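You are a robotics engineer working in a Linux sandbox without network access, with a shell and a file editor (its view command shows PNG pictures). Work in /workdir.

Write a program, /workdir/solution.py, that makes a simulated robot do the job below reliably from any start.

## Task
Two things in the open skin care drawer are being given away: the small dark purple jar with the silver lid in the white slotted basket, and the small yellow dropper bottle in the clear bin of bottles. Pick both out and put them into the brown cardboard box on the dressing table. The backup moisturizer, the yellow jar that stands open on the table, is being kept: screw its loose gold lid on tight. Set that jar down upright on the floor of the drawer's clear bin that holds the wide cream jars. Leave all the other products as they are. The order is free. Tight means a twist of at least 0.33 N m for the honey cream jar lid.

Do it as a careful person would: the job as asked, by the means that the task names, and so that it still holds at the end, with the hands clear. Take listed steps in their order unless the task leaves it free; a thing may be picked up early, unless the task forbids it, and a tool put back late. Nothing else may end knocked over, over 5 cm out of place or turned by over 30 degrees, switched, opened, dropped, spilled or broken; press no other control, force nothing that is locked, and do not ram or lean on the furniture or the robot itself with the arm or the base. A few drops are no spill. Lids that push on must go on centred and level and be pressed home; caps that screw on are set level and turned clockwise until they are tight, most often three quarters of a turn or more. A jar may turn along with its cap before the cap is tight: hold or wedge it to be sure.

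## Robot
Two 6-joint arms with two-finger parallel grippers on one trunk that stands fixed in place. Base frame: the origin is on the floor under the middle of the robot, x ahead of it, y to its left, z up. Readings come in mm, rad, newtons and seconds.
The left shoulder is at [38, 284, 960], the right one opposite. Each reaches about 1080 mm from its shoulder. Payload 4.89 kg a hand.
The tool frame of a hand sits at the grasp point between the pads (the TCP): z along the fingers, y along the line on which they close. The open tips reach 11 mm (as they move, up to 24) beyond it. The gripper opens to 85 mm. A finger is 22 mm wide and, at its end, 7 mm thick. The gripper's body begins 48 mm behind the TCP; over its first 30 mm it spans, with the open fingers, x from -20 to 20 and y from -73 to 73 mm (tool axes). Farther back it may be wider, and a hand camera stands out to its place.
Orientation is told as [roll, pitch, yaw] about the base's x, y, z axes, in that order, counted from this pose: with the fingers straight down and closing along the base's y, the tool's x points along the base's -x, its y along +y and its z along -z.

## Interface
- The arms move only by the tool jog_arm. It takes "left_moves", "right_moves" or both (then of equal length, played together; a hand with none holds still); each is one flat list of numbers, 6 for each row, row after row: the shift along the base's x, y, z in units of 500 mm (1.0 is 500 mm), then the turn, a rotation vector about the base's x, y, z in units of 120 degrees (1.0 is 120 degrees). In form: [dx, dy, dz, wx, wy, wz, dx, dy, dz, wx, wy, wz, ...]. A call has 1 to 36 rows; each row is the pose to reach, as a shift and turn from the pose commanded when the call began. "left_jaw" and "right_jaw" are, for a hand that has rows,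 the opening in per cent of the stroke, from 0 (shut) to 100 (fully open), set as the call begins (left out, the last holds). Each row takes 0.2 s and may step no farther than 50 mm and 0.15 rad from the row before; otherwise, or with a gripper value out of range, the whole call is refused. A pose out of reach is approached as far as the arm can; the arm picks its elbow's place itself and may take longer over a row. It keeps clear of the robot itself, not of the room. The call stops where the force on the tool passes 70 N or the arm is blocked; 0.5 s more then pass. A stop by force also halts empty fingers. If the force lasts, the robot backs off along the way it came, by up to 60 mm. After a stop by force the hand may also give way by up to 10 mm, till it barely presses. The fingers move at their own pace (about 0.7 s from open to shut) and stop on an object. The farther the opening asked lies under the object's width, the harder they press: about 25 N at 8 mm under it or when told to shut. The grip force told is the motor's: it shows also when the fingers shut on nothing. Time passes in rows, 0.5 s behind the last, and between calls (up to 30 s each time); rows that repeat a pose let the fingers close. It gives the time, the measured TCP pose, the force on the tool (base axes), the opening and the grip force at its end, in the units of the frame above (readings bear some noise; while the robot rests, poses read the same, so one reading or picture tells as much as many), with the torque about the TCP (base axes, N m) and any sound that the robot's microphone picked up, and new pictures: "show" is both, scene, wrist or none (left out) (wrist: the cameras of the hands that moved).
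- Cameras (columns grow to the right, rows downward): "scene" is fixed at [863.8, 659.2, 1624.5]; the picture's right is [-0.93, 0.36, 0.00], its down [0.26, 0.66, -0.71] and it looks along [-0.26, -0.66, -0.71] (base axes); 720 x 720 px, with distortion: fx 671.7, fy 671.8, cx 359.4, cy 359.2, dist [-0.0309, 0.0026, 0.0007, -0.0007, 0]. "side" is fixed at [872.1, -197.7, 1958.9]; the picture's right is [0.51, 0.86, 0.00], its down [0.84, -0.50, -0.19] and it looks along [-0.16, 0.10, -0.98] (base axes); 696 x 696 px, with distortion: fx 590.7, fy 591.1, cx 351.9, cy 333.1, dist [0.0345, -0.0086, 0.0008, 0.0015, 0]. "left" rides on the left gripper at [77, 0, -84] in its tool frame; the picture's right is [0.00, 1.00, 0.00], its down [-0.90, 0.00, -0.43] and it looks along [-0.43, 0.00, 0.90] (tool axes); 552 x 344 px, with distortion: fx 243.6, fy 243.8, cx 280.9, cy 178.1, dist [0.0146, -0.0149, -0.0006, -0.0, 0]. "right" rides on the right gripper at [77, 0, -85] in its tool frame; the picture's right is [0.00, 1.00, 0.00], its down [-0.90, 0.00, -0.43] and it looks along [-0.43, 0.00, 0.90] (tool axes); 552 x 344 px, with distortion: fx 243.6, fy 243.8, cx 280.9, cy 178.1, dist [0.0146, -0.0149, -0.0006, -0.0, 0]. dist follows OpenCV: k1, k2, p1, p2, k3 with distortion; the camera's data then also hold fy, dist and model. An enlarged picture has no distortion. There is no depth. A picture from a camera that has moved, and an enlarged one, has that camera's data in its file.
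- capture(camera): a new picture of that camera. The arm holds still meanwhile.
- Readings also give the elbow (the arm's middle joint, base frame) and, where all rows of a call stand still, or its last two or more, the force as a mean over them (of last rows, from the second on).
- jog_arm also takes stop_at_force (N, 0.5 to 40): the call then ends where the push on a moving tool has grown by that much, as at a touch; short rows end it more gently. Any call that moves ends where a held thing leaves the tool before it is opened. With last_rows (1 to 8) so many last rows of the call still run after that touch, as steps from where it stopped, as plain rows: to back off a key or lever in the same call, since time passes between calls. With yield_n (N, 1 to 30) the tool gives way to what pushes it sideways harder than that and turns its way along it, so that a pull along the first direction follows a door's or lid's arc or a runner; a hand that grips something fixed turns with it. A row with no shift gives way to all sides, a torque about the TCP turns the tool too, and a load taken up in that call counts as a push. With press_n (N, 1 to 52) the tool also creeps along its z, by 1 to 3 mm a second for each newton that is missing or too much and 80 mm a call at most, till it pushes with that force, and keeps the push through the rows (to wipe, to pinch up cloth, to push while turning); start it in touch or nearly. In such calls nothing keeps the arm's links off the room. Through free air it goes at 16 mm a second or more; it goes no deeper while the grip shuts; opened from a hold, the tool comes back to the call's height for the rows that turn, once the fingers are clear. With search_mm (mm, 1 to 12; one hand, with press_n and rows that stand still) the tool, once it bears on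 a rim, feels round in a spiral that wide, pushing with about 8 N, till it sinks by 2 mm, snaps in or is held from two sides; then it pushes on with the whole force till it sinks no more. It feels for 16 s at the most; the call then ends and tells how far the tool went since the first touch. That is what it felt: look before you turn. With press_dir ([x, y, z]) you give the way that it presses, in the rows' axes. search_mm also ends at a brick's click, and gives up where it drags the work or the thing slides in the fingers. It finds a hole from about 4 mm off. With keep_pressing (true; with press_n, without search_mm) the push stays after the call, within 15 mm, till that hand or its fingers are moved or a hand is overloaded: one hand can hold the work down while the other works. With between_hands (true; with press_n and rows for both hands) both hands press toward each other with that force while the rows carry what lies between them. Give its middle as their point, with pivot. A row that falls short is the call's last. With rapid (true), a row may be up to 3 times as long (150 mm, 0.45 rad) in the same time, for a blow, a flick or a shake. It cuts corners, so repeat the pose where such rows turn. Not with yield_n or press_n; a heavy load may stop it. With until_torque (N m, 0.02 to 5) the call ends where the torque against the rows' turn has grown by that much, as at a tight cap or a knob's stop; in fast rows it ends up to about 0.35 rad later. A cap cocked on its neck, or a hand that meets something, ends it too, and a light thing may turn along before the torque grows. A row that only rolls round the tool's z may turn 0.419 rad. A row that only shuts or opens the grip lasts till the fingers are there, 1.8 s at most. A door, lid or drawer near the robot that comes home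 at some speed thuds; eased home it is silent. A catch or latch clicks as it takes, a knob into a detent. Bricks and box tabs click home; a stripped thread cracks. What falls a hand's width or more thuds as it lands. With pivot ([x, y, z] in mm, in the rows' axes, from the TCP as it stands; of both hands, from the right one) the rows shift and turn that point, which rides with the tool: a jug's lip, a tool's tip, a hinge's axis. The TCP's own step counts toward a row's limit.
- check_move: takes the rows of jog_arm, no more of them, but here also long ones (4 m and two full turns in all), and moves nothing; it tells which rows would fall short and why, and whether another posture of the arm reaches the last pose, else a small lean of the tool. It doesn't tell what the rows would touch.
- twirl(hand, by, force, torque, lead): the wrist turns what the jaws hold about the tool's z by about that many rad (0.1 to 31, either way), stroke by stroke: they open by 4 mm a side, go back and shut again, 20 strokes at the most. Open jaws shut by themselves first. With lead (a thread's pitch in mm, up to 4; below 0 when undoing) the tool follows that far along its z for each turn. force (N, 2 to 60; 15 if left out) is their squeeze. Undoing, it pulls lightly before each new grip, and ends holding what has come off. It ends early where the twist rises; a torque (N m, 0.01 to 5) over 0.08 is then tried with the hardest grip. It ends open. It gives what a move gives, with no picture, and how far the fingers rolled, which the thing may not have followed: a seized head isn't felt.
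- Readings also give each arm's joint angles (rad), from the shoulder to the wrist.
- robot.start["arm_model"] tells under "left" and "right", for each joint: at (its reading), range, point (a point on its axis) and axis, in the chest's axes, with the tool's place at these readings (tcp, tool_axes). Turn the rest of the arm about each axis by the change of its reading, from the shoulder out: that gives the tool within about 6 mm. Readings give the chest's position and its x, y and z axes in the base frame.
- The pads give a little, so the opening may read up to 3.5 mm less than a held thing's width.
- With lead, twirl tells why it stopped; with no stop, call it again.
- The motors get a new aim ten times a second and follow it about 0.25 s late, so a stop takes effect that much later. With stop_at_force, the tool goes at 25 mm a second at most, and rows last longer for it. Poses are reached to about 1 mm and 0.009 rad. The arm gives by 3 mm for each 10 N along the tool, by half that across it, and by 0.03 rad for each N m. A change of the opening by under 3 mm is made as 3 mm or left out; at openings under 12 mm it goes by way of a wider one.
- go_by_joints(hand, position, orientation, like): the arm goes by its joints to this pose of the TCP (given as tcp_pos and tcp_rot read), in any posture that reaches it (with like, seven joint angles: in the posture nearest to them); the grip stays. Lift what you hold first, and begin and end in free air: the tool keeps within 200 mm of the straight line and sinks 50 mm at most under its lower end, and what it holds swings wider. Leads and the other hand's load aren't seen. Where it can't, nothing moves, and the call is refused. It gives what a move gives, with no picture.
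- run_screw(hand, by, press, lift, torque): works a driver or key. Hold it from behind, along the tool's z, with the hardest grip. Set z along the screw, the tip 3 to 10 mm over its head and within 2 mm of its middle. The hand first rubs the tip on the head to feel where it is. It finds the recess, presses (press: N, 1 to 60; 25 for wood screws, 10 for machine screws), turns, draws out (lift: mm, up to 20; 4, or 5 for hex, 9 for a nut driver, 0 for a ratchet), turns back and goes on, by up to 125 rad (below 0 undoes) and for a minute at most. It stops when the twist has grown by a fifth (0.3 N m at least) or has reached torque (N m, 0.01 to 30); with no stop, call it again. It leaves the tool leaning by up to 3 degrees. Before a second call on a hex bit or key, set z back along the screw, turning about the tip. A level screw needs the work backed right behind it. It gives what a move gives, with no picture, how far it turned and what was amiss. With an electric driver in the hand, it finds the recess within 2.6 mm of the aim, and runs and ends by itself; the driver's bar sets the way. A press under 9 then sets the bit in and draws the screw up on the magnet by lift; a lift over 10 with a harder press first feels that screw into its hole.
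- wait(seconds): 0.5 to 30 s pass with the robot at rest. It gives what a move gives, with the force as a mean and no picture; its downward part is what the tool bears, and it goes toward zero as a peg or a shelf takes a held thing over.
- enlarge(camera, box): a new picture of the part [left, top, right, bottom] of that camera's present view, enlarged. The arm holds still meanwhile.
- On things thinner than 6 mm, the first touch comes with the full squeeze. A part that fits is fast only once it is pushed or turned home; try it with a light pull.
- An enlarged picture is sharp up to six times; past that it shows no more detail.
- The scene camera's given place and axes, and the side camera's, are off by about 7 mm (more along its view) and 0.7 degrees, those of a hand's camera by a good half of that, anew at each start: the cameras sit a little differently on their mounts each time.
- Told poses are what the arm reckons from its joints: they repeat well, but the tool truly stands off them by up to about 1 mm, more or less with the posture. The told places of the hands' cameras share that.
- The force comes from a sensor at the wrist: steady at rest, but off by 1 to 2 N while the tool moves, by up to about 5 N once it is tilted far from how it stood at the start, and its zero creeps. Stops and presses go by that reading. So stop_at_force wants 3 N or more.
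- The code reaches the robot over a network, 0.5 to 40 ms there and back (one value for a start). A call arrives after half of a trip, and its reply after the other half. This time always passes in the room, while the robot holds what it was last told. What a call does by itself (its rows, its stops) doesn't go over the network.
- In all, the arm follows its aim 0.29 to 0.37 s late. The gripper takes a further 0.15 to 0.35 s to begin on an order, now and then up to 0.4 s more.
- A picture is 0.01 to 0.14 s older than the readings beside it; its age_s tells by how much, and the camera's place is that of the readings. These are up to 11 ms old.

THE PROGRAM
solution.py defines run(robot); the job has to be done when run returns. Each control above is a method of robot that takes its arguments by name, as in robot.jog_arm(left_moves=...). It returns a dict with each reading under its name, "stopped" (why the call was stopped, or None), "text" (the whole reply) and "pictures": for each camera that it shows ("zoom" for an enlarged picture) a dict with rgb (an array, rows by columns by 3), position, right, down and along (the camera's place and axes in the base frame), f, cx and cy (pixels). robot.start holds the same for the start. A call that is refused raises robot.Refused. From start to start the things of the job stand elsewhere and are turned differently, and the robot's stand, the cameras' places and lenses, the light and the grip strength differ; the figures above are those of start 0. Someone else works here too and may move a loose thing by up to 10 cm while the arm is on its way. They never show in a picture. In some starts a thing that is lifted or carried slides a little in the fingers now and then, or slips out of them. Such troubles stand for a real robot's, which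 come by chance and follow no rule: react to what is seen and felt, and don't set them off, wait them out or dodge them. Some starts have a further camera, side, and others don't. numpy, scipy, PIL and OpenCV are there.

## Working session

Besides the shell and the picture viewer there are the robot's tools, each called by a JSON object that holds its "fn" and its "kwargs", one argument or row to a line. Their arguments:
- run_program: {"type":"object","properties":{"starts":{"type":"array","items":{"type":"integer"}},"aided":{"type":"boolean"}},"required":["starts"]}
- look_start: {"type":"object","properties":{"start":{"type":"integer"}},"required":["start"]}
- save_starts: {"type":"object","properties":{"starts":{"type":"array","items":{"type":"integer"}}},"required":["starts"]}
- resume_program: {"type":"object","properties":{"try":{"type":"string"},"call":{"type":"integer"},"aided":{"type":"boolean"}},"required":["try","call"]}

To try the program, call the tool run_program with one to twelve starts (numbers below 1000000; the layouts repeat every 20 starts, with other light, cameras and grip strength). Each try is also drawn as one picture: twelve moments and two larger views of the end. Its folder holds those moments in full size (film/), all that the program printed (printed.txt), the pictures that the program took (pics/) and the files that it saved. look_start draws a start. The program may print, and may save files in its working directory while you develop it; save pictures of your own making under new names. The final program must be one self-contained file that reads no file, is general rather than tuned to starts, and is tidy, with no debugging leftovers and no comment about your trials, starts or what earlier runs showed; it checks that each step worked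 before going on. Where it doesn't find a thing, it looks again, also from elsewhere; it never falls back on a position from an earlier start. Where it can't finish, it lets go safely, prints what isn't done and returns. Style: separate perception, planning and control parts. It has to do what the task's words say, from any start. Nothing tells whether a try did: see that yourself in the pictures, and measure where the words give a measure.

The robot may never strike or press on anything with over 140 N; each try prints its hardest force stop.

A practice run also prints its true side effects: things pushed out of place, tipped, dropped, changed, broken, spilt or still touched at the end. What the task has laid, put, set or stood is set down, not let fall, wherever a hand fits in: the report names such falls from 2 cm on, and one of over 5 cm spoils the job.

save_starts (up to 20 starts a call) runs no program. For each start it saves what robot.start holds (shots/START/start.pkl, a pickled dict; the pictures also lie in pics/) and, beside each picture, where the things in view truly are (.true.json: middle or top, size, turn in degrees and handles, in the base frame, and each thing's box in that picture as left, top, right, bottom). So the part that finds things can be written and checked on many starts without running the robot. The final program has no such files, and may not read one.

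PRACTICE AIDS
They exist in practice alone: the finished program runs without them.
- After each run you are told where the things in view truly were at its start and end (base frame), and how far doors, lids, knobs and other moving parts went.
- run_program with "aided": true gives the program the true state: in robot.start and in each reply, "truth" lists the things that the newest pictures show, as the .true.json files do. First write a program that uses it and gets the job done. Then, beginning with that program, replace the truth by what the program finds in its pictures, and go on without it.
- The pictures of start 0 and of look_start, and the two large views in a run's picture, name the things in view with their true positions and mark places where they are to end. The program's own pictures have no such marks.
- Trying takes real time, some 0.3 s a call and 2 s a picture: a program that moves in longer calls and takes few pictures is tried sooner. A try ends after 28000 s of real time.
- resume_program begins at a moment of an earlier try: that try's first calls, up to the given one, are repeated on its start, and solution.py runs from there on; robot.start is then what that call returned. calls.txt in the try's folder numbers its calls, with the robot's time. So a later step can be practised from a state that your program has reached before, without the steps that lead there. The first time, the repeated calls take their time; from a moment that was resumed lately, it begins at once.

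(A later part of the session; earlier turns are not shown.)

```bash
cd /workdir; sed -E 's/ miss [0-9.]+//; s/ T \[[^]]*\]//' runs/033_start18/log.txt | awk '/^27 /{f=1} f' | grep -v "best_outline\| PIC \|  table_place" | grep -v " 93[56]\.[0-9]\] " | cut -c1-170 | head -84
```

```text
27 67.4 left 18 {} [ 490.1  420.  1100.7] [0. 0. 0.] w 85.2 g 0.1 F [ 0.1 -0.2  0.3]
30 77.9 right 29 {} [ 825.2 -137.3  936. ] [ 1.7  -0.01  0.  ] w 85.2 g 0.1 F [-0.4  0.5 -0.6]
    find_standing 0.5s gold lid pics [12, 13] [ 830.5 -181.2] foot 760.0 axis None err [ 0.5 -1.2] dz 0 tilt 0
    shows_hollow 0.0s False
    plan_grasp 0.0s [ 830.5  -181.2   780.33] yaw 0.13 lean 0.0 opening 85.0
    plan_setting 0.0s [ 726.5  -138.26  780.33] yaw 0.06
32 82.6 right 17 {} [ 830.  -181.4  802.9] [ 0.13 -0.   -0.  ] w 85.2 g 0.0 F [-0.2  1.4  0. ]
    still_there 0.0s gold lid True score 0.45
34 84.2 right 1 {'stop_at_force': 6.0} [ 830.5 -180.6  780.6] [ 0.13 -0.   -0.  ] w 85.2 g 0.1 F [-1.   1.  -0.6]
35 86.2 right 1 {'right_jaw': 62.35} [ 830.5 -180.6  780.6] [ 0.13 -0.   -0.  ] w 61.2 g 35.3 F [-0.5  0.9 -0.3]
36 88.7 right 9 {} [ 726.9 -138.9  800.5] [ 0.07 -0.    0.  ] w 61.2 g 35.2 F [-0.3  0.9 -0.5]
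37 90.4 right 2 {'stop_at_force': 5.0} [ 726.2 -138.3  780.7] [ 0.06 -0.    0.  ] w 61.2 g 35.4 F [0.  0.8 0.4] stopped in row 2 (right hand): the force on the tool chang
38 91.7 right 1 {'right_jaw': 82.35} [ 726.2 -138.3  780.6] [ 0.06 -0.    0.  ] w 70.5 g 0.0 F [-0.4  0.8  0.1]
    find_standing 0.5s gold lid pics [15, 16] [ 726.2 -139.3] foot 760.0 axis None err [ 1.2 -1.3] dz 0 tilt 0
    shows_hollow 0.0s False
44 111.6 right 36 {} [ 718.3 -136.6  808. ] [-1.78 -0.95 -0.  ] w 85.2 g 0.0 F [-0.9  0.6 -1.2]
45 114.3 right 10 {} [ 719.3 -144.7  806.9] [-2.49 -1.15 -0.  ] w 85.2 g 0.0 F [-1.7  0.1 -0.7]
    still_there 0.0s gold lid True score 0.49
47 116.1 right 1 {'stop_at_force': 6.0} [ 719.  -144.9  778.6] [-2.49 -1.15 -0.  ] w 85.2 g 0.1 F [-0.9 -0.1  0.1]
48 118.1 right 1 {'right_jaw': 62.35} [ 718.9 -144.9  778.7] [-2.48 -1.15  0.01] w 61.6 g 35.5 F [-0.9  0.1 -0.4]
49 126.0 right 36 {} [ 717.3 -141.9  824.8] [-0.15  0.95  0.  ] w 61.6 g 35.5 F [ 0.1  0.2 -0.1]
50 128.5 right 9 {} [ 716.8 -141.4  852.2] [0.24 1.31 0.01] w 61.6 g 35.5 F [-1.  -0.1 -0.1]
51 132.4 right 3 {'stop_at_force': 5.0} [ 717.8 -142.1  780.4] [ 0.28  1.31 -0.01] w 61.6 g 35.3 F [-1.1  0.7  1.2] stopped in row 3 (right hand): the force on the tool c
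52 133.9 right 1 {'right_jaw': 100.0} [ 717.9 -142.1  780.5] [ 0.28  1.31 -0.01] w 85.2 g 0.0 F [-1.4  0.5  0.8]
    find_standing 0.5s gold lid pics [18, 19] [ 725.7 -140.3] foot 760.0 axis None err [ 0.7 -0.3] dz 0 tilt 180
    shows_hollow 0.0s True
    find_standing 0.4s gold lid pics [20, 21] [ 727.7 -139.8] foot 760.0 axis None err [2.7 0.2] dz 0 tilt 180
    shows_hollow 0.0s True
    find_standing 0.4s gold lid pics [22, 23] [ 724.2 -140.8] foot 760.0 axis None err [-0.8 -0.8] dz 0 tilt 180
    shows_hollow 0.0s True
65 169.6 right 22 {} [ 716.8 -146.   806.8] [-2.48 -1.15  0.01] w 85.2 g 0.1 F [-2.   0.  -0.4]
    still_there 0.0s gold lid True score 0.46
67 171.4 right 1 {'stop_at_force': 6.0} [ 717.3 -146.4  778.8] [-2.49 -1.16  0.  ] w 85.2 g 0.1 F [-1.2 -0.6 -0.5]
68 173.6 right 1 {'right_jaw': 62.35} [ 717.3 -146.5  778.9] [-2.49 -1.16  0.  ] w 62.0 g 35.1 F [-1.1 -0.6 -0.6]
69 181.5 right 36 {} [ 715.6 -144.3  824.2] [-0.15  0.95  0.  ] w 62.0 g 35.1 F [-0.7  0.1  0.5]
70 184.0 right 9 {} [ 714.7 -143.3  852.3] [ 0.26  1.31 -0.  ] w 62.0 g 35.2 F [-1.7 -0.3  0.3]
71 187.8 right 3 {'stop_at_force': 5.0} [ 715.2 -143.   781.3] [ 0.26  1.31 -0.  ] w 62.0 g 35.5 F [-1.1 -0.5  1.7] stopped in row 3 (right hand): the force on the tool c
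72 189.3 right 1 {'right_jaw': 100.0} [ 716.1 -143.6  781.3] [ 0.26  1.31 -0.  ] w 85.2 g 0.1 F [-1.9 -0.6  0.8]
    find_standing 0.5s gold lid pics [25, 26] [ 726.7 -147.3] foot 760.0 axis None err [ 0.7 -1.3] dz 0 tilt 0
    shows_hollow 0.0s False
    plan_grasp 0.0s [ 726.7  -147.3   780.33] yaw 0.80 lean 0.0 opening 85.0
77 205.9 right 13 {} [730.8  90.7 936. ] [-1.03 -0.    0.01] w 85.2 g 0.1 F [-0.6  0.1 -1. ]
    find_fallen 0.0s purple jar None
    find_standing 0.3s purple jar pics [27, 28] [708.  128.3] foot 760 axis None err [ 1.  -0.7] dz 2 tilt 0
    plan_grasp 0.1s [708.   128.3  810.02] yaw 1.59 lean 0.0 opening 70.0
    plan_setting 0.0s [802.   -52.2  810.02] yaw 1.80
82 216.7 right 9 {} [708.3 128.6 868. ] [ 1.59 -0.    0.  ] w 70.5 g 0.1 F [-0.8  1.2 -0.7]
84 219.7 right 2 {'stop_at_force': 6.0} [707.8 128.  809.8] [ 1.59 -0.    0.  ] w 70.5 g 0.1 F [-0.6  0.1 -0.2]
85 221.9 right 1 {'right_jaw': 38.82} [707.7 128.  809.9] [ 1.59 -0.    0.  ] w 42.0 g 35.3 F [-0.6  0.5  0. ]
86 226.2 right 18 {} [801.9 -52.4 830. ] [1.79 0.01 0.  ] w 42.0 g 35.4 F [-0.9  1.2 -0.2]
87 227.9 right 2 {'stop_at_force': 5.0} [802.3 -51.9 811.6] [1.79 0.01 0.  ] w 42.0 g 35.6 F [0.  1.2 1.2] stopped in row 2 (right hand): the force on the tool changed by
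88 229.9 right 1 {'right_jaw': 58.82} [802.3 -51.9 811.7] [1.79 0.01 0.  ] w 50.1 g 0.1 F [0.1 0.9 0.3]
89 232.2 right 8 {} [789.2  -9.4 936. ] [ 1.87  0.   -0.01] w 50.1 g 0.1 F [-0.2  0.3 -1.1]
    find_fallen 0.0s purple jar None
    find_standing 0.2s purple jar pics [30, 31] [801.8 -50.4] foot 760.0 axis None err [0.8 0.6] dz 0 tilt 0
    plan_grasp 0.0s [801.8  -50.4  810.02] yaw 0.15 lean 0.0 opening 70.0
93 240.2 right 1 {'right_jaw': 82.35} [815.6 -94.7 936. ] [-1.27 -0.    0.  ] w 69.9 g 0.0 F [-0.9  1.2 -0.5]
94 243.9 right 15 {} [802.3 -50.7 841.4] [ 0.15 -0.    0.  ] w 69.9 g 0.0 F [-0.3 -0.1 -0.7]
    still_there 0.0s purple jar True score 0.44
96 245.8 right 1 {'stop_at_force': 6.0} [801.6 -50.3 809.8] [ 0.15  0.   -0.  ] w 69.9 g 0.1 F [-0.4  1.1 -0.1]
97 248.0 right 1 {'right_jaw': 38.82} [801.6 -50.3 810. ] [ 0.15  0.   -0.  ] w 42.0 g 35.0 F [-0.6  1.   0.3]
98 255.9 right 36 {} [ 717.4 -690.3  851.9] [0.25 1.31 0.01] w 42.0 g 35.7 F [-1.1  0.  -0.7]
99 256.8 right 1 {} [ 717.5 -690.1  852. ] [0.25 1.31 0.01] w 42.0 g 34.9 F [-0.9  0.1 -0.9]
100 260.1 right 3 {'stop_at_force': 4} [ 717.8 -689.9  792.1] [0.25 1.31 0.01] w 42.0 g 35.1 F [-0.9  0.  -0.9] stopped in row 3 (right hand): the force on the tool chang
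101 261.6 right 1 {'right_jaw': 100.0} [ 717.7 -690.9  792.5] [0.26 1.31 0.  ] w 85.2 g 0.0 F [-1.4 -0.3 -0.1]
106 278.7 right 25 {} [ 759.9  -49.4 1037. ] [ 0.  -0.1 -0. ] w 85.2 g 0.0 F [-1.3  0.9 -0.5]
108 282.8 right 17 {} [ 802.9 -139.4 1035. ] [-1.5  -0.25 -0.  ] w 85.2 g 0.1 F [-1.1  1.4 -0.9]
110 285.7 right 11 {} [ 794.8 -345.1 1025.3] [-1.5  0.2  0. ] w 85.2 g 0.0 F [-0.4  0.6  0.2]
112 289.8 right 17 {} [ 680.6 -349.8 1017.5] [-0.01  0.3   0.  ] w 85.2 g 0.2 F [-0.1  0.  -0.4]
114 293.9 right 17 {} [ 795.8 -263.6 1029.3] [1.5  0.14 0.  ] w 85.2 g 0.1 F [-1.3  0.5 -0.7]
    find_fallen 0.1s purple jar None
    find_standing 0.1s purple jar pics [40, 41] [ 744.7 -665.9] foot 764 axis None err [-2.3 15.1] dz 7 tilt 89
    find_fallen 0.1s purple jar None
    find_standing 0.2s purple jar pics [42, 43] [ 751.2 -662.9] foot 760.0 axis None err [ 4.2 18.1] dz 3 tilt 89
    plan_grasp 0.0s [ 751.2  -662.9   810.02] yaw 0.68 lean 0.0 opening 70.0
    plan_setting 0.4s [ 762.13 -431.88  814.02] yaw 0.69
125 317.3 right 8 {} [ 751.5 -663.   840.7] [0.68 0.   0.  ] w 70.5 g 0.1 F [-0.4  0.5 -0.2]
    still_there 0.0s purple jar False score 0.11
TROUBLE the purple jar is no longer where it was 
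127 322.6 right 23 {} [ 780.7 -483.2 1076.8] [-1.5  -0.25 -0.  ] w 70.5 g 0.1 F [-1.   0.4 -0.5]
129 327.3 right 20 {} [ 683.3 -446.2 1062.4] [ 0.   0.2 -0. ] w 70.5 g 0.1 F [-0.5  0.2  0.3]
131 332.0 right 20 {} [ 780.2 -408.3 1075.9] [ 1.5  -0.25  0.  ] w 70.5 g 0.1 F [-0.8  0.7  0.1]
    find_box 0.2s [ 796.8  -385.78] 139.8 true [797.0, -386.0, 805.0] -40.0
    find_fallen 0.1s purple jar None
```

```bash
cd /workdir; ls; wc -l src/*.py; cat src/a_head.py src/b_see.py
```

```text
__pycache__
dev
old
pics
runs
shots
solution.py
src
src_v031
start0
  208 src/a_head.py
  227 src/b_see.py
  386 src/c_find.py
  218 src/d_plan.py
  128 src/e_ctl.py
  338 src/f_job.py
 1505 total
"""Clears two products out of a skin care drawer into the give-away box, closes the open
jar on the table and stores it in the drawer's cream bin.

The parts, in order: geometry, perception, planning, control and the job itself.
Lengths are in mm and angles in rad, in the robot's base frame.
"""
from contextlib import suppress
from dataclasses import dataclass, field, replace
from functools import partial
from typing import Callable, NamedTuple, Optional

import cv2
import numpy as np
from scipy import fft, ndimage, optimize
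from scipy.spatial.transform import Rotation

# ======================================================================================
# Geometry: sizes of the furniture and the hand, poses and footprints
# ======================================================================================

TABLE_TOP = 760.0
TABLE_SPAN = (250.0, 480.0)
CLUTTER_TOP = 900.0
COUNTER_TOP = 887.0
DRAWER_FLOOR = 733.0
DRAWER_WALL = 10.0
DRAWER_WALL_TOP = 813.0
DRAWER_FRONT_TOP = 860.0
DRAWER_SIZE = (520.0, 325.0)
DRAWER_CONTENTS_TOP = 832.0
BIN_RIM = 783.0
BIN_SIZE = (154.0, 228.0)
BIN_WALL = 6.0
BOX_FLOOR = 764.0
BOX_RIM = 850.0
BOX_SIZE = (240.0, 180.0)

FULL_OPENING = 85.0
CAMERA_PLACE = np.array([77.0, 0.0, -84.0])
FINGERS_DOWN = np.diag([-1.0, 1.0, -1.0])


class Trouble(Exception):
    """A step did not work."""


class Blocked(Trouble):
    """Something was in the way of a thing that was being set down."""


def heading(angle):
    return np.array([np.cos(angle), np.sin(angle)])


def bearing(vector):
    return float(np.arctan2(vector[1], vector[0]))


def distance(a, b):
    return float(np.linalg.norm(np.subtract(a, b)))


class Pose:
    """A pose of the TCP. The yaw is not wrapped. A lean swings the fingers from straight
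    down towards the yaw's heading, a roll to the left of it."""

    def __init__(self, xy, z, yaw, lean=0.0, roll=0.0):
        self.xy, self.z = np.array(xy[:2], float), float(z)
        self.yaw, self.lean, self.roll = float(yaw), float(lean), float(roll)

    @property
    def position(self):
        return np.append(self.xy, self.z)

    @property
    def rotation(self):
        turn = Rotation.from_euler("xyz", [self.roll, -self.lean, self.yaw])
        return turn.as_matrix() @ FINGERS_DOWN

    def but(self, **changes):
        return Pose(**{**vars(self), **changes})

    def raised(self, height):
        return self.but(z=self.z + height)

    def angle_to(self, other):
        return sum(abs(vars(other)[k] - vars(self)[k]) for k in ("yaw", "lean", "roll"))

    def steps_to(self, other, stride, turn):
        """Evenly spaced poses from here on to the other one."""
        count = max(distance(self.position, other.position) / stride, self.angle_to(other) / turn)
        return [Pose(**{k: v + share * (vars(other)[k] - v) for k, v in vars(self).items()})
                for share in np.linspace(0, 1, int(count) + 2)[1:]]

    def place(self, tool_points):
        return self.position + tool_points @ self.rotation.T


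class Patch:
    """A level grid of points."""

    def __init__(self, centre, half, step):
        counts = np.ceil(np.broadcast_to(half, 2) / step).astype(int)
        axes = [c + step * np.arange(-n, n + 1) for c, n in zip(centre, counts)]
        self.xy = np.stack(np.meshgrid(*axes, indexing="ij"), axis=-1)
        self.centre, self.step, self.shape = np.array(centre, float), step, self.xy.shape[:2]

    def at(self, height):
        return np.dstack([self.xy, np.full(self.shape, height)])


# A footprint tells how deep points lie inside it; outside, the depth is below zero.

class Disc(NamedTuple):
    centre: np.ndarray
    radius: float

    def depth(self, xy):
        return self.radius - np.linalg.norm(xy - self.centre, axis=-1)


class Rectangle(NamedTuple):
    """The first of its two sizes lies along the bearing `yaw`."""
    centre: np.ndarray
    size: tuple
    yaw: float

    @classmethod
    def beyond(cls, point, yaw, size):
        """The rectangle that begins at a point and stretches away along a bearing."""
        return cls(point + size[0] / 2 * heading(yaw), size, yaw)

    def point(self, along, across=0.0):
        return self.centre + along * heading(self.yaw) + across * heading(self.yaw + np.pi / 2)

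    def depth(self, xy):
        offset = xy - self.centre
        return np.minimum(self.size[0] / 2 - np.abs(offset @ heading(self.yaw)),
                          self.size[1] / 2 - np.abs(offset @ heading(self.yaw + np.pi / 2)))


class Rim(NamedTuple):
    outside: Rectangle
    thickness: float

    def depth(self, xy):
        depth = self.outside.depth(xy)
        return np.minimum(depth, self.thickness - depth)


class Area:
    """The marked points of a patch."""

    def __init__(self, patch, marked):
        self.patch = patch
        self.depths = patch.step * (ndimage.distance_transform_edt(marked)
                                    - ndimage.distance_transform_edt(~marked))

    def depth(self, xy):
        index = np.rint((xy - self.patch.xy[0, 0]) / self.patch.step).astype(int)
        index = np.clip(index, 0, np.array(self.patch.shape) - 1)
        return self.depths[index[..., 0], index[..., 1]]


class Obstacle(NamedTuple):
    """Everything under a footprint's top."""
    footprint: object
    top: float


def cylinder_points(xy, radius, heights):
    around = xy + radius * heading(np.arange(32) * np.pi / 16).T
    return np.array([(*point, z) for z in heights for point in around])


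def tip_reach(opening):
    """How far the finger tips, which swing on a linkage, reach beyond the TCP."""
    return 11 + 52 * (np.sqrt(1 - ((opening / 2 - 4.6) / 57.15) ** 2) - 0.746)


def finger_sections(opening):
    """A finger from its tip to the palm: half width, inner face, outer face, height."""
    tip, pad = tip_reach(opening), opening / 2
    return np.array([(11, pad, pad + 7, tip), (11, pad, pad + 14, tip - 7),
                     (11, pad, pad + 14, tip - 38), (14, pad, pad + 14, tip - 41),
                     (17, pad, pad + 34, tip - 53), (20, 0, max(pad + 32, 62), -50)])


def hand_blocks(opening):
    """The fingers and the palm as convex blocks, each by its corners in the tool frame."""
    sections = finger_sections(opening)
    blocks = [[(sx * x, side * y, z) for x, inner, outer, z in part
               for y in (inner, outer) for sx in (-1, 1)]
              for part in (sections[:3], sections[3:]) for side in (-1, 1)]
    blocks.append([(x, y, -50) for x in (-20, 20) for y in (-20, 20)])
    return [np.array(block, float) for block in blocks]


def hand_points(opening):
    """Points on the fingers, the body and the camera, in the tool frame."""
    sections = finger_sections(opening)
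    stations = [0, 0.5, 1, 2, 3, 3.25, 3.5, 3.75, 4, 5]
    sections = np.array([np.interp(stations, range(6), column) for column in sections.T]).T
    fingers = [(sx * x, side * y, z) for x, inner, outer, z in sections for side in (-1, 1)
               for y in np.linspace(inner, outer, 3) for sx in np.linspace(-1, 1, 5)]
    camera = CAMERA_PLACE + 16 * (np.array(list(np.ndindex(3, 3, 2))) - [1, 1, 0])
    mounts = [(x, y, -86) for x in (-50, 50) for y in (-20, 0, 20)]
    return np.vstack([fingers, camera, mounts, cylinder_points((0, 0), 40, [-78])])


# ======================================================================================
# Perception: pictures, the cameras' calibration, and the search for outlines
# ======================================================================================

class Eye:
    """What has been learnt about one hand's camera: its seat and its colour cast."""

    def __init__(self):
        self.shift, self.turn, self.cast = np.zeros(3), np.zeros(3), np.zeros(3, np.float32)

    def calibrate(self, views):
        """Takes the grey of the room as white, and seats the camera so that rays meet."""
        greys = np.concatenate([v.levels[v.clear & (v.rgb.max(axis=2) < 245)] for v in views])
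        self.cast = np.median(greys - greys[:, 1:2], axis=0)
        first, second, rays_a, rays_b = matched_rays(views)
        tools = np.array([v.tool for v in views])
        origins = np.array([v.told_origin for v in views])

        def misfit(seat):
            turns = tools @ Rotation.from_rotvec(seat[3:]).as_matrix() @ tools.transpose(0, 2, 1)
            places = origins + tools @ seat[:3]
            gap, range_a, range_b = ray_gaps(
                places[first], np.einsum("nij,nj->ni", turns[first], rays_a),
                places[second], np.einsum("nij,nj->ni", turns[second], rays_b))
            return np.r_[gap / (0.5 + 0.002 * np.hypot(range_a, range_b)), seat / spread]

        spread, seat = np.repeat([3.0, 0.006], 3), np.zeros(6)
        for tolerance in (5.0, 2.0, 1.0):
            seat = optimize.least_squares(misfit, seat, loss="cauchy", f_scale=tolerance,
                                          x_scale=spread).x
        self.shift, self.turn = seat[:3], seat[3:]


class View:
    """One picture of a hand's camera."""

    def __init__(self, picture, eye, pose, hand):
        self.eye, self.tool, self.rgb = eye, pose.rotation, np.asarray(picture["rgb"], np.uint8)
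        self.told_origin = np.array(picture["position"], float)
        self.told_axes = np.array([picture[k] for k in ("right", "down", "along")], float)
        self.focal = np.array([picture["f"], picture.get("fy", picture["f"])])
        self.middle = np.array([picture["cx"], picture["cy"]])
        self.distortion = np.array(picture.get("dist", np.zeros(5)), float)
        self.levels = np.log(self.rgb.astype(np.float32) + 8)
        hidden = np.any([self.silhouette(pose.place(block)) for block in hand], axis=0)
        self.clear = cv2.dilate(hidden.astype(np.uint8), np.ones((21, 21), np.uint8)) == 0

    @property
    def origin(self):
        return self.told_origin + self.tool @ self.eye.shift

    @property
    def axes(self):
        turn = self.tool @ Rotation.from_rotvec(self.eye.turn).as_matrix() @ self.tool.T
        return self.told_axes @ turn.T

    def project(self, points):
        local = (points - self.origin) @ self.axes.T
        depth = np.maximum(local[..., 2], 1.0)
        x, y = local[..., 0] / depth, local[..., 1] / depth
        k1, k2, p1, p2, k3 = self.distortion
        r2 = np.minimum(x * x + y * y, 2.2)
        gain = 1 + r2 * (k1 + r2 * (k2 + r2 * k3))
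        bent = np.stack([x * gain + 2 * p1 * x * y + p2 * (r2 + 2 * x * x),
                         y * gain + 2 * p2 * x * y + p1 * (r2 + 2 * y * y)], axis=-1)
        return (bent * self.focal + self.middle).astype(np.float32)

    def silhouette(self, corners):
        mask = np.zeros(self.rgb.shape[:2], np.uint8)
        cv2.fillConvexPoly(mask, cv2.convexHull(self.project(corners).astype(np.int32)), 1)
        return mask > 0

    def told_rays(self, pixels):
        matrix = np.vstack([np.c_[np.diag(self.focal), self.middle], [0, 0, 1]])
        flat = cv2.undistortPoints(np.float64(pixels)[:, None], matrix, self.distortion)[:, 0]
        rays = np.c_[flat, np.ones(len(flat))] @ self.told_axes
        return rays / np.linalg.norm(rays, axis=1, keepdims=True)

    def sample(self, points):
        """White-balanced log colours at a grid of points, and which of them are in view."""
        pixels = self.project(points)
        levels = cv2.remap(self.levels, pixels, None, cv2.INTER_LINEAR,
                           borderMode=cv2.BORDER_REPLICATE)
        seen = cv2.remap(self.clear.astype(np.uint8), pixels, None, cv2.INTER_NEAREST)
        return levels - self.eye.cast, seen > 0


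def ray_gaps(origin_a, rays_a, origin_b, rays_b):
    """How far pairs of rays miss each other, and how far along each they come closest."""
    base, normal = origin_b - origin_a, np.cross(rays_a, rays_b)
    square = np.sum(normal ** 2, axis=-1) + 1e-12
    return (np.sum(base * normal, axis=-1) / np.sqrt(square),
            np.sum(np.cross(base, rays_b) * normal, axis=-1) / square,
            np.sum(np.cross(base, rays_a) * normal, axis=-1) / square)


def matched_rays(views):
    """Pairs of rays from two views that show the same detail, with the views' numbers."""
    sift = cv2.SIFT_create(contrastThreshold=0.01, enable_precise_upscale=True)
    features, pairs = [], []
    for view in views:
        grey = cv2.cvtColor(view.rgb, cv2.COLOR_RGB2GRAY)
        points, descriptors = sift.detectAndCompute(grey, view.clear.astype(np.uint8))
        features.append((view.told_rays([p.pt for p in points]), descriptors))
    for a in range(len(views)):
        for b in range(a):
            found = cv2.BFMatcher().knnMatch(features[a][1], features[b][1], k=2)
            found = [best for best, rival in found if best.distance < 0.8 * rival.distance]
            rays_a = features[a][0][[m.queryIdx for m in found]]
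            rays_b = features[b][0][[m.trainIdx for m in found]]
            gap, range_a, range_b = ray_gaps(views[a].told_origin, rays_a,
                                             views[b].told_origin, rays_b)
            height = views[a].told_origin[2] + range_a * rays_a[:, 2]
            good = ((np.abs(gap) < 12 + 0.02 * range_a) & (np.minimum(range_a, range_b) > 130)
                    & (height > -150) & (height < COUNTER_TOP + 20)
                    & (np.sum(rays_a * rays_b, axis=1) < np.cos(0.03)))
            pairs.append((np.full(good.sum(), a), np.full(good.sum(), b),
                          rays_a[good], rays_b[good]))
    return [np.concatenate(column) for column in zip(*pairs)]


def hue_and_chroma(levels):
    """Hue in degrees (0 lemon, 45 brown, 90 magenta red, 180 blue) and its strength."""
    red, blue = levels[..., 0] - levels[..., 1], levels[..., 2] - levels[..., 1]
    return np.degrees(np.arctan2(red, -blue)), np.hypot(red, blue)


def colour(hues, chromas):
    def test(levels):
        hue, chroma = hue_and_chroma(levels)
        return ((hue >= hues[0]) & (hue <= hues[1])
                & (chroma >= chromas[0]) & (chroma <= chromas[1]))
    return test


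YELLOW = colour((-15, 31), (0.12, 9.0))
AMBER = colour((5, 33), (0.42, 9.0))
CARDBOARD = colour((32, 50), (0.28, 0.8))
SILVER = colour((-180, 180), (0.0, 0.2))
PURPLE = colour((135, 180), (0.11, 9.0))


def coverage(views, patch, height, test):
    """For each point of a level patch: the views that show a colour there, and that see it."""
    hits, count = np.zeros(patch.shape), np.zeros(patch.shape)
    for view in views:
        levels, seen = view.sample(patch.at(height))
        hits += seen & test(cv2.GaussianBlur(levels, (0, 0), 0.8))
        count += seen
    return hits, count


def edge_field(views, patch, height):
    """The edges at one height on which the views agree, as squared complex normals."""
    total, count = np.zeros(patch.shape, np.complex64), np.zeros(patch.shape, np.float32)
    points = patch.at(height)
    for view in views:
        levels, seen = view.sample(points)
        seen = cv2.erode(seen.astype(np.uint8), np.ones((5, 5), np.uint8))
        levels = cv2.GaussianBlur(levels, (0, 0), 0.7)
        slope = cv2.Sobel(levels, cv2.CV_32F, 0, 1) + 1j * cv2.Sobel(levels, cv2.CV_32F, 1, 0)
        edges = (slope * slope).sum(axis=2) / 192
        strength = np.abs(edges)
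        around = cv2.GaussianBlur(strength, (0, 0), max(2.5, 2.0 / patch.step))
        total += seen * edges / (strength + 0.7 * around + 1e-4 * min(patch.step, 1.0))
        count += seen
    return total / np.maximum(count + 0.25, 1.25) * 1.25


def circle(radius):
    """An outline: its points and their normals, as complex numbers."""
    normals = np.exp(2j * np.pi * np.arange(240) / 240)
    return radius * normals, normals


def stroke(start, end):
    points = np.linspace(start, end, int(2 * abs(end - start)) + 2)
    return points, np.full(len(points), 1j * (end - start) / abs(end - start))


def joined(outlines, yaw=0.0):
    return tuple(np.concatenate(column) * np.exp(1j * yaw) for column in zip(*outlines))


def frame(size, yaw, corner=0.0):
    """The straight sides of a rectangle with rounded corners."""
    x, y = size[0] / 2, size[1] / 2
    return joined([stroke(s * x - 1j * (y - corner), s * x + 1j * (y - corner)) for s in (-1, 1)]
                  + [stroke(corner - x + 1j * s * y, x - corner + 1j * s * y) for s in (-1, 1)],
                  yaw)


def outline_scores(views, patch, heights, outlines):
    """How well each outline, centred on each point of the patch at each height, lies on edges."""
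    extent = np.max([[np.abs(p.real).max(), np.abs(p.imag).max()] for p, _ in outlines], axis=0)
    border = np.ceil(extent / patch.step).astype(int) + 3
    wide = Patch(patch.centre, (np.array(patch.shape) // 2 + border - 0.5) * patch.step,
                 patch.step)
    shape = [fft.next_fast_len(n) for n in wide.shape]
    kernels = []
    for points, normals in outlines:
        kernel, cells = np.zeros(shape, np.complex64), points / patch.step
        rows, columns = np.floor(cells.real).astype(int), np.floor(cells.imag).astype(int)
        for i, j in np.ndindex(2, 2):
            share = (1 - abs(rows + i - cells.real)) * (1 - abs(columns + j - cells.imag))
            np.add.at(kernel, (rows + i, columns + j), share * normals ** 2 / len(points))
        kernels.append(np.conj(fft.fft2(kernel)))
    inner = tuple(slice(b, b + n) for b, n in zip(border, patch.shape))
    scores = np.empty((len(heights), len(outlines), *patch.shape), np.float32)
    for h, height in enumerate(heights):
        spectrum = fft.fft2(edge_field(views, wide, height), shape)
        for k, kernel in enumerate(kernels):
            scores[h, k] = fft.ifft2(spectrum * kernel).real[inner]
    return scores


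def peak(scores):
    return np.unravel_index(np.argmax(scores), scores.shape)


def best_outline(views, patch, heights, outline_at, yaws):
    """The score, place and yaw of the best match of an outline that may be turned."""
    scores = outline_scores(views, patch, heights, [outline_at(yaw) for yaw in yaws])
    h, k, i, j = peak(scores)
    return scores[h, k, i, j], patch.xy[i, j], yaws[k]
```

```bash
cd /workdir; cat src/c_find.py
```

```text
# ======================================================================================
# Perception: the products
# ======================================================================================

class Product(NamedTuple):
    """A round product. Heights count from its foot."""
    name: str
    radius: float
    height: float
    rings: tuple            # radius and height of the round edges that it shows from above
    least_score: float      # how clearly those edges have to show
    tint: Callable          # its colour from above
    tint_share: float       # how much of its silhouette has that colour at least
    grip_width: float
    grip_height: float      # where the finger tips go
    perches: tuple = ()     # raised levels on which its foot may also rest
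    flank: Callable = None  # the colour of its side, if it can fall over
    sections: tuple = ()    # middle, length and width of its parts when it lies


OPEN_JAR = Product("open jar", 31, 40, ((25, 37), (30.5, 28)), 0.3, YELLOW, 0.3, 62, 14)
LID = Product("gold lid", 31, 12, ((30.5, 11), (31, 1)), 0.25, YELLOW, 0.4, 62, 2, (794, 798))
CLOSED_JAR = Product("closed jar", 31, 44, ((30.5, 42), (31, 32)), 0.25, YELLOW, 0.4, 62, 26)
PURPLE_JAR = Product("purple jar", 21, 45, ((20.7, 44),), 0.25, SILVER, 0.7, 42, 28,
                     tuple(range(736, 772, 3)), PURPLE, ((-9, 26, 41), (13, 19, 42)))
BOTTLE = Product("yellow dropper bottle", 19, 72, ((19, 30), (10.5, 58), (5.5, 67)), 0.15,
                 AMBER, 0.2, 21, 46, (), AMBER, ((0, 40, 38), (30, 20, 21), (46, 12, 11)))
LID_SEAT = 34.0


@dataclass(frozen=True)
class Sighting:
    """Where a product is, and how it has come to rest."""
    product: Product
    xy: np.ndarray
    foot: float
    axis: Optional[float] = None    # the bearing of its top, if it lies on its side
    upturned: bool = False

    @property
    def standing(self):
        return self.axis is None

    @property
    def top(self):
        return self.foot + (self.product.height if self.standing else 2 * self.product.radius + 4)

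    @property
    def radius(self):
        return self.product.radius if self.standing else 0.65 * self.product.height

    @property
    def grip_width(self):
        return self.product.grip_width if self.standing else 2 * self.product.radius

    @property
    def tip_height(self):
        return self.foot + (self.product.grip_height if self.standing else 7)

    @property
    def points(self):
        return np.vstack([cylinder_points(self.xy, self.radius, (self.foot, self.top)),
                          np.append(self.xy, self.foot)])

    @property
    def obstacle(self):
        return Obstacle(Disc(self.xy, self.radius), self.top)


def ring_scores(product, views, patch, feet):
    """How well the product's rings show if it stands at each foot height and patch point."""
    return np.mean([outline_scores(views, patch, np.add(feet, height), [circle(radius)])[:, 0]
                    for radius, height in product.rings], axis=0)


def colour_share(sighting, views, test):
    """The largest share of a product's silhouette that has a colour in any view."""
    shares = [0.0]
    for view in views:
        inside = view.silhouette(sighting.points) & view.clear
        if inside.sum() > 100:
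            shares.append(test(view.levels[inside] - view.eye.cast).mean())
    return max(shares)


def refine(sighting, views, span, rise):
    """The best match close to a sighting, and its score."""
    patch, feet = Patch(sighting.xy, span, 0.5), sighting.foot + np.arange(-rise, rise + 1)
    scores = ring_scores(sighting.product, views, patch, feet)
    h, i, j = peak(scores)
    return scores[h, i, j], replace(sighting, xy=patch.xy[i, j], foot=feet[h])


def mistaken(sighting, views, score):
    """Whether what looks like the lid, loose or on its jar, is in fact the open jar's mouth."""
    jar = Sighting(OPEN_JAR, sighting.xy, TABLE_TOP if sighting.product is LID else sighting.foot)
    return sighting.product in (LID, CLOSED_JAR) and score < refine(jar, views, 3, 0)[0]


def find_standing(product, views, patch, floors):
    """The best match of a standing product; `floors` is what each patch point stands on."""
    candidates = []
    for floor in np.unique(floors[floors > 0]):
        feet = [floor] + [level for level in product.perches if level > floor]
        scores = ring_scores(product, views, patch, feet) * (floors == floor)
        for _ in range(4):
            h, i, j = peak(scores)
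            if scores[h, i, j] < 0.6 * product.least_score:
                break
            candidates.append(Sighting(product, patch.xy[i, j], feet[h]))
            scores[:, Disc(patch.xy[i, j], 15).depth(patch.xy) > 0] = 0
    best, best_merit = None, 0.0
    for rough in candidates:
        if colour_share(rough, views, product.tint) < product.tint_share:
            continue
        score, found = refine(rough, views, 10, 4)
        merit = score + min(2 * colour_share(found, views, product.flank or product.tint), 0.1)
        if score < product.least_score or merit <= best_merit or mistaken(found, views, score):
            continue
        best = replace(found, foot=rough.foot) if rough.foot in floors else found
        best_merit = merit
    return best


def side_outline(product, yaw):
    """The outline of a product that lies with its top towards a bearing."""
    parts = [(middle, *frame(size, 0.0, corner=2)) for middle, *size in product.sections]
    return joined([(points + middle, normals) for middle, points, normals in parts], yaw)


def find_fallen(product, views, patch, floors):
    """A product on its side, by its outline around the largest blot of its colour."""
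    hits, count = coverage(views, patch, TABLE_TOP + product.radius, product.flank)
    blots, found = ndimage.label(ndimage.binary_opening((hits > 0.6 * count) & (floors > 0),
                                                        iterations=2))
    if not found:
        return None
    blot = blots == 1 + np.argmax(np.bincount(blots.ravel())[1:])
    floor = floors[blot].max()
    feet = [floor] + [level for level in product.perches if level > floor]
    foot, score, xy, axis = max(
        ((foot, *best_outline(views, Patch(patch.xy[blot].mean(axis=0), 24, 1.0),
                              [foot + product.radius], partial(side_outline, product),
                              np.arange(0, 2 * np.pi, 0.08))) for foot in feet[::3]),
        key=lambda match: match[1])
    return Sighting(product, xy, foot, axis) if score > 0.35 else None


def shows_hollow(lid, views):
    """Whether a lid shows the inner edges of its wall, as it does when it is upside down."""
    scores = outline_scores(views, Patch(lid.xy, 1, 0.5), [lid.top],
                            [circle(radius) for radius in (22, 24, 26)])
    return scores.max(axis=(2, 3)).mean() > 0.3


def find_product(product, views, patch, floors):
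    fallen = find_fallen(product, views, patch, floors) if product.flank else None
    found = fallen or find_standing(product, views, patch, floors)
    if found and product is LID:
        return replace(found, upturned=shows_hollow(found, views))
    return found


def still_there(sighting, view):
    """Whether one more picture shows a standing product where it was seen."""
    return refine(sighting, [view], 3, 0)[0] > 0.6 * sighting.product.least_score


# ======================================================================================
# Perception: the furniture
# ======================================================================================

def find_table(views, things):
    """The table top, as all that lies behind its front edge, which runs before the things."""
    middle = (things[:, 0].min() - 160, things[:, 1].mean())
    score, point, yaw = best_outline(
        views, Patch(middle, (140, 1), 1.5), [TABLE_TOP],
        lambda yaw: joined([stroke(-280j, 280j)], yaw), np.arange(-0.12, 0.121, 0.01))
    return Rectangle.beyond(point, yaw, (600, 2400)) if score > 0.25 else None


def wide_stretches(patch, marked, least_area):
    """The marked points of a patch without their specks, slivers and small islands."""
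    stretches, _ = ndimage.label(ndimage.binary_opening(marked, iterations=3))
    areas = np.bincount(stretches.ravel()) * patch.step ** 2
    return (stretches > 0) & (areas[stretches] > least_area)


def find_bare_top(views, patch, table):
    """The points of the table where some view shows a wide stretch of plain stone."""
    bare = np.zeros(patch.shape, bool)
    for view in views:
        levels, seen = view.sample(patch.at(TABLE_TOP))
        levels = cv2.GaussianBlur(levels, (0, 0), 0.8)
        slope = np.sqrt(np.mean(cv2.Sobel(levels, cv2.CV_32F, 0, 1) ** 2
                                + cv2.Sobel(levels, cv2.CV_32F, 1, 0) ** 2, axis=2))
        busy = np.maximum(slope / (8 * patch.step), 0.1 * hue_and_chroma(levels)[1])
        plain = seen & (ndimage.maximum_filter(busy, 5) < 0.018) & (table.depth(patch.xy) > 0)
        bare |= wide_stretches(patch, plain, 9000)
    return ndimage.binary_closing(bare, iterations=6)


def find_box(views, patch):
    """The cardboard box, by its rim."""
    hits, count = coverage(views, patch, BOX_RIM, CARDBOARD)
    brown = ndimage.uniform_filter(hits / np.maximum(count, 1), int(120 / patch.step)) > 0.4
    if not brown.any():
        return None
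    inside = patch.xy[brown]
    rough = Patch(inside.mean(axis=0), np.ptp(inside, axis=0) / 2 + 20, 2.5)
    rim, heights = partial(frame, np.subtract(BOX_SIZE, 3)), [BOX_RIM - 1]
    _, centre, yaw = best_outline(views, rough, heights, rim, np.arange(0, np.pi, 0.04))
    score, centre, yaw = best_outline(views, Patch(centre, 8, 1.0), heights, rim,
                                      yaw + np.linspace(-0.04, 0.04, 9))
    return Rectangle(centre, BOX_SIZE, yaw) if score > 0.3 else None


def find_bins(views, patch, yaws):
    """The drawer's two clear bins, which stand one behind the other."""
    def rims(yaw):
        edges = [frame(np.subtract(BIN_SIZE, inset), 0.0, corner=14) for inset in (1, 8)]
        return joined([(points + side * BIN_SIZE[0] / 2, normals)
                       for points, normals in edges for side in (-1, 1)], yaw)

    score, centre, yaw = best_outline(views, patch, [BIN_RIM], rims, yaws)
    pair = Rectangle(centre, BIN_SIZE, yaw)
    bins = [pair._replace(centre=pair.point(side * BIN_SIZE[0] / 2)) for side in (-1, 1)]
    return bins if score > 0.15 else None


def find_drawer(views, bins):
    """The drawer's outside: its side walls enclose the bins, and its front stands before them."""
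    yaw, width = bins[0].yaw, DRAWER_SIZE[1]
    middle = (bins[0].centre + bins[1].centre) / 2
    walls = [stroke(-130 + 1j * side * y, 130 + 1j * side * y)
             for side in (-1, 1) for y in (width / 2, width / 2 - DRAWER_WALL)]
    play = (width - BIN_SIZE[1]) / 2 - DRAWER_WALL
    _, centre, _ = best_outline(views, Patch(middle, (1, play), 1.0), [DRAWER_WALL_TOP],
                                lambda yaw: joined(walls, yaw), [yaw])
    return Rectangle.beyond(centre - (BIN_SIZE[0] + 16) * heading(yaw), yaw, DRAWER_SIZE)


def find_counter(views, drawer, bins):
    """The counter that the drawer runs under."""
    nearest = (bins[1].centre - drawer.centre) @ heading(drawer.yaw) + BIN_SIZE[0] / 2
    _, point, _ = best_outline(
        views, Patch(drawer.point(nearest + 60), (50, 1), 1.0), [COUNTER_TOP],
        lambda yaw: joined([stroke(-140j, 140j)], yaw), [drawer.yaw])
    return Rectangle.beyond(point, drawer.yaw, (600, DRAWER_SIZE[1] + 60))


def find_round_tops(views, patch):
    """The round lids, caps and shoulders of whatever stands in a patch of the drawer."""
    heights, radii = DRAWER_FLOOR + np.arange(15, 105, 2.0), np.arange(9.0, 34.0, 1.5)
    scores = outline_scores(views, patch, heights, [circle(radius) for radius in radii])
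    best = scores.max(axis=1)
    peaks = np.argwhere((best > 0.3) & (best == ndimage.maximum_filter(best, (9, 15, 15))))
    tops = []
    for h, i, j in sorted(peaks, key=lambda index: -best[tuple(index)]):
        disc = Disc(patch.xy[i, j], radii[np.argmax(scores[h, :, i, j])] + 1)
        if not any(4 < distance(disc.centre, other.centre) < disc.radius + other.radius - 6
                   for other, _ in tops):
            tops.append(Obstacle(disc, heights[h] + 2))
    return tops


def is_bin_corner(top, bins):
    """Whether a round top is merely the rounded corner of a bin's rim."""
    disc, height = top
    return (disc.radius < 17 and abs(height - BIN_RIM) < 9
            and any(abs(rim.depth(disc.centre)) < disc.radius + 3 for rim in bins))


# ======================================================================================
# Perception: the picture of the whole site
# ======================================================================================

@dataclass
class Place:
    """Somewhere to set things down, and the spots there at which that has failed."""
    footprint: object
    floor: float
    failures: list = field(default_factory=list)

    def spots(self, product):
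        grid = Patch(self.footprint.centre, 120, 2.0).xy
        failed = sum(Disc(spot, 20).depth(grid) > 0 for spot in self.failures)
        return grid[(self.footprint.depth(grid) >= product.radius) & (failed < 2)]

    def holds(self, sighting):
        return (self.footprint.depth(sighting.xy) > sighting.product.radius - 10
                and sighting.foot < self.floor + 10)


@dataclass
class Site:
    """What is known of the room."""
    table: Rectangle
    bare: Area
    clutter: Area
    box: Place
    drawer: Rectangle
    cream_bin: Place
    bottle_bin: Rectangle
    fixtures: list
    seen: dict

    def obstacles(self, without=None):
        box = Obstacle(Rim(self.box.footprint, 4), BOX_RIM)
        products = [s.obstacle for product, s in self.seen.items() if product is not without]
        return [*self.fixtures, Obstacle(self.clutter, CLUTTER_TOP), box, *products]

    def skyline(self, without=None):
        """The obstacles for travelling: the drawer and the box count as full."""
        return self.obstacles(without) + [Obstacle(self.drawer, DRAWER_CONTENTS_TOP),
                                          Obstacle(self.box.footprint, BOX_RIM)]

    def floors(self, xy):
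        """The level on which a product would stand at each point; zero where it cannot."""
        on_table = (self.bare.depth(xy) > -25) & (self.clutter.depth(xy) < 0)
        return np.select([self.box.footprint.depth(xy) > 0, self.drawer.depth(xy) > 0, on_table],
                         [BOX_FLOOR, DRAWER_FLOOR, TABLE_TOP])

    def find(self, product, views, patch):
        """Looks for a product wherever it can be, but not where another one is known to be."""
        floors = self.floors(patch.xy)
        if product is not BOTTLE:
            floors[self.bottle_bin.depth(patch.xy) > 0] = 0
        if product in (PURPLE_JAR, BOTTLE):
            for other in self.seen.values():
                if other.product is not product:
                    floors[other.obstacle.footprint.depth(patch.xy) > -8] = 0
        return find_product(product, views, patch, floors)


def read_table(views, middle):
    """The table, its bare top, the box and the open jar with its lid, or None if one lacks."""
    patch = Patch(middle, TABLE_SPAN, 2.0)
    box, floors = find_box(views, patch), np.full(patch.shape, TABLE_TOP)
    seen = {product: find_product(product, views, patch, floors) for product in (OPEN_JAR, LID)}
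    if box is None or None in seen.values():
        return None
    table = find_table(views, np.array([box.centre - [60, 0], *(s.xy for s in seen.values())]))
    if table is None:
        return None
    bare = find_bare_top(views, patch, table)
    for sighting in seen.values():
        bare |= Disc(sighting.xy, sighting.radius + 30).depth(patch.xy) > 0
    bare |= box.depth(patch.xy) > -20
    return table, patch, bare & (table.depth(patch.xy) > 0), box, seen


def read_drawer(views, bins):
    """The drawer, its cream bin, what is in the way there and the two products to give away."""
    drawer = find_drawer(views, bins)
    patch = Patch(drawer.point(-60), (200, DRAWER_SIZE[1] / 2), 1.5)
    tops = [top for top in find_round_tops(views, patch) if not is_bin_corner(top, bins)]
    bottle_bin, cream_bin = sorted(bins, key=lambda rim: sum(
        disc.radius > 25 and rim.depth(disc.centre) > 0 for disc, _ in tops))
    beside_bins = np.maximum(bottle_bin.depth(patch.xy), cream_bin.depth(patch.xy)) < 0
    areas = {PURPLE_JAR: beside_bins, BOTTLE: bottle_bin.depth(patch.xy) > 0}
    seen = {product: find_standing(product, views, patch, DRAWER_FLOOR * area)
            for product, area in areas.items()}
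    if None in seen.values():
        return None
    front = Rectangle.beyond(drawer.point(-DRAWER_SIZE[0] / 2), drawer.yaw + np.pi,
                             (20, DRAWER_SIZE[1] + 60))
    fixtures = [Obstacle(Rim(drawer, DRAWER_WALL), DRAWER_WALL_TOP),
                Obstacle(front, DRAWER_FRONT_TOP),
                Obstacle(find_counter(views, drawer, bins), COUNTER_TOP)]
    fixtures += [Obstacle(Rim(rim, BIN_WALL), BIN_RIM) for rim in bins]
    fixtures += [top for top in tops
                 if all(distance(top.footprint.centre, s.xy) > 14 for s in seen.values())]
    return drawer, cream_bin, bottle_bin, fixtures, seen


def assemble_site(on_table, in_drawer):
    table, patch, bare, box, table_products = on_table
    drawer, cream_bin, bottle_bin, fixtures, drawer_products = in_drawer
    off_drawer = drawer.depth(patch.xy) < -45
    clutter = wide_stretches(patch, ~bare & off_drawer & (table.depth(patch.xy) > 25), 2500)
    return Site(table, Area(patch, bare & off_drawer), Area(patch, clutter),
                Place(box, BOX_FLOOR), drawer, Place(cream_bin, DRAWER_FLOOR), bottle_bin,
                fixtures, {**table_products, **drawer_products})
```

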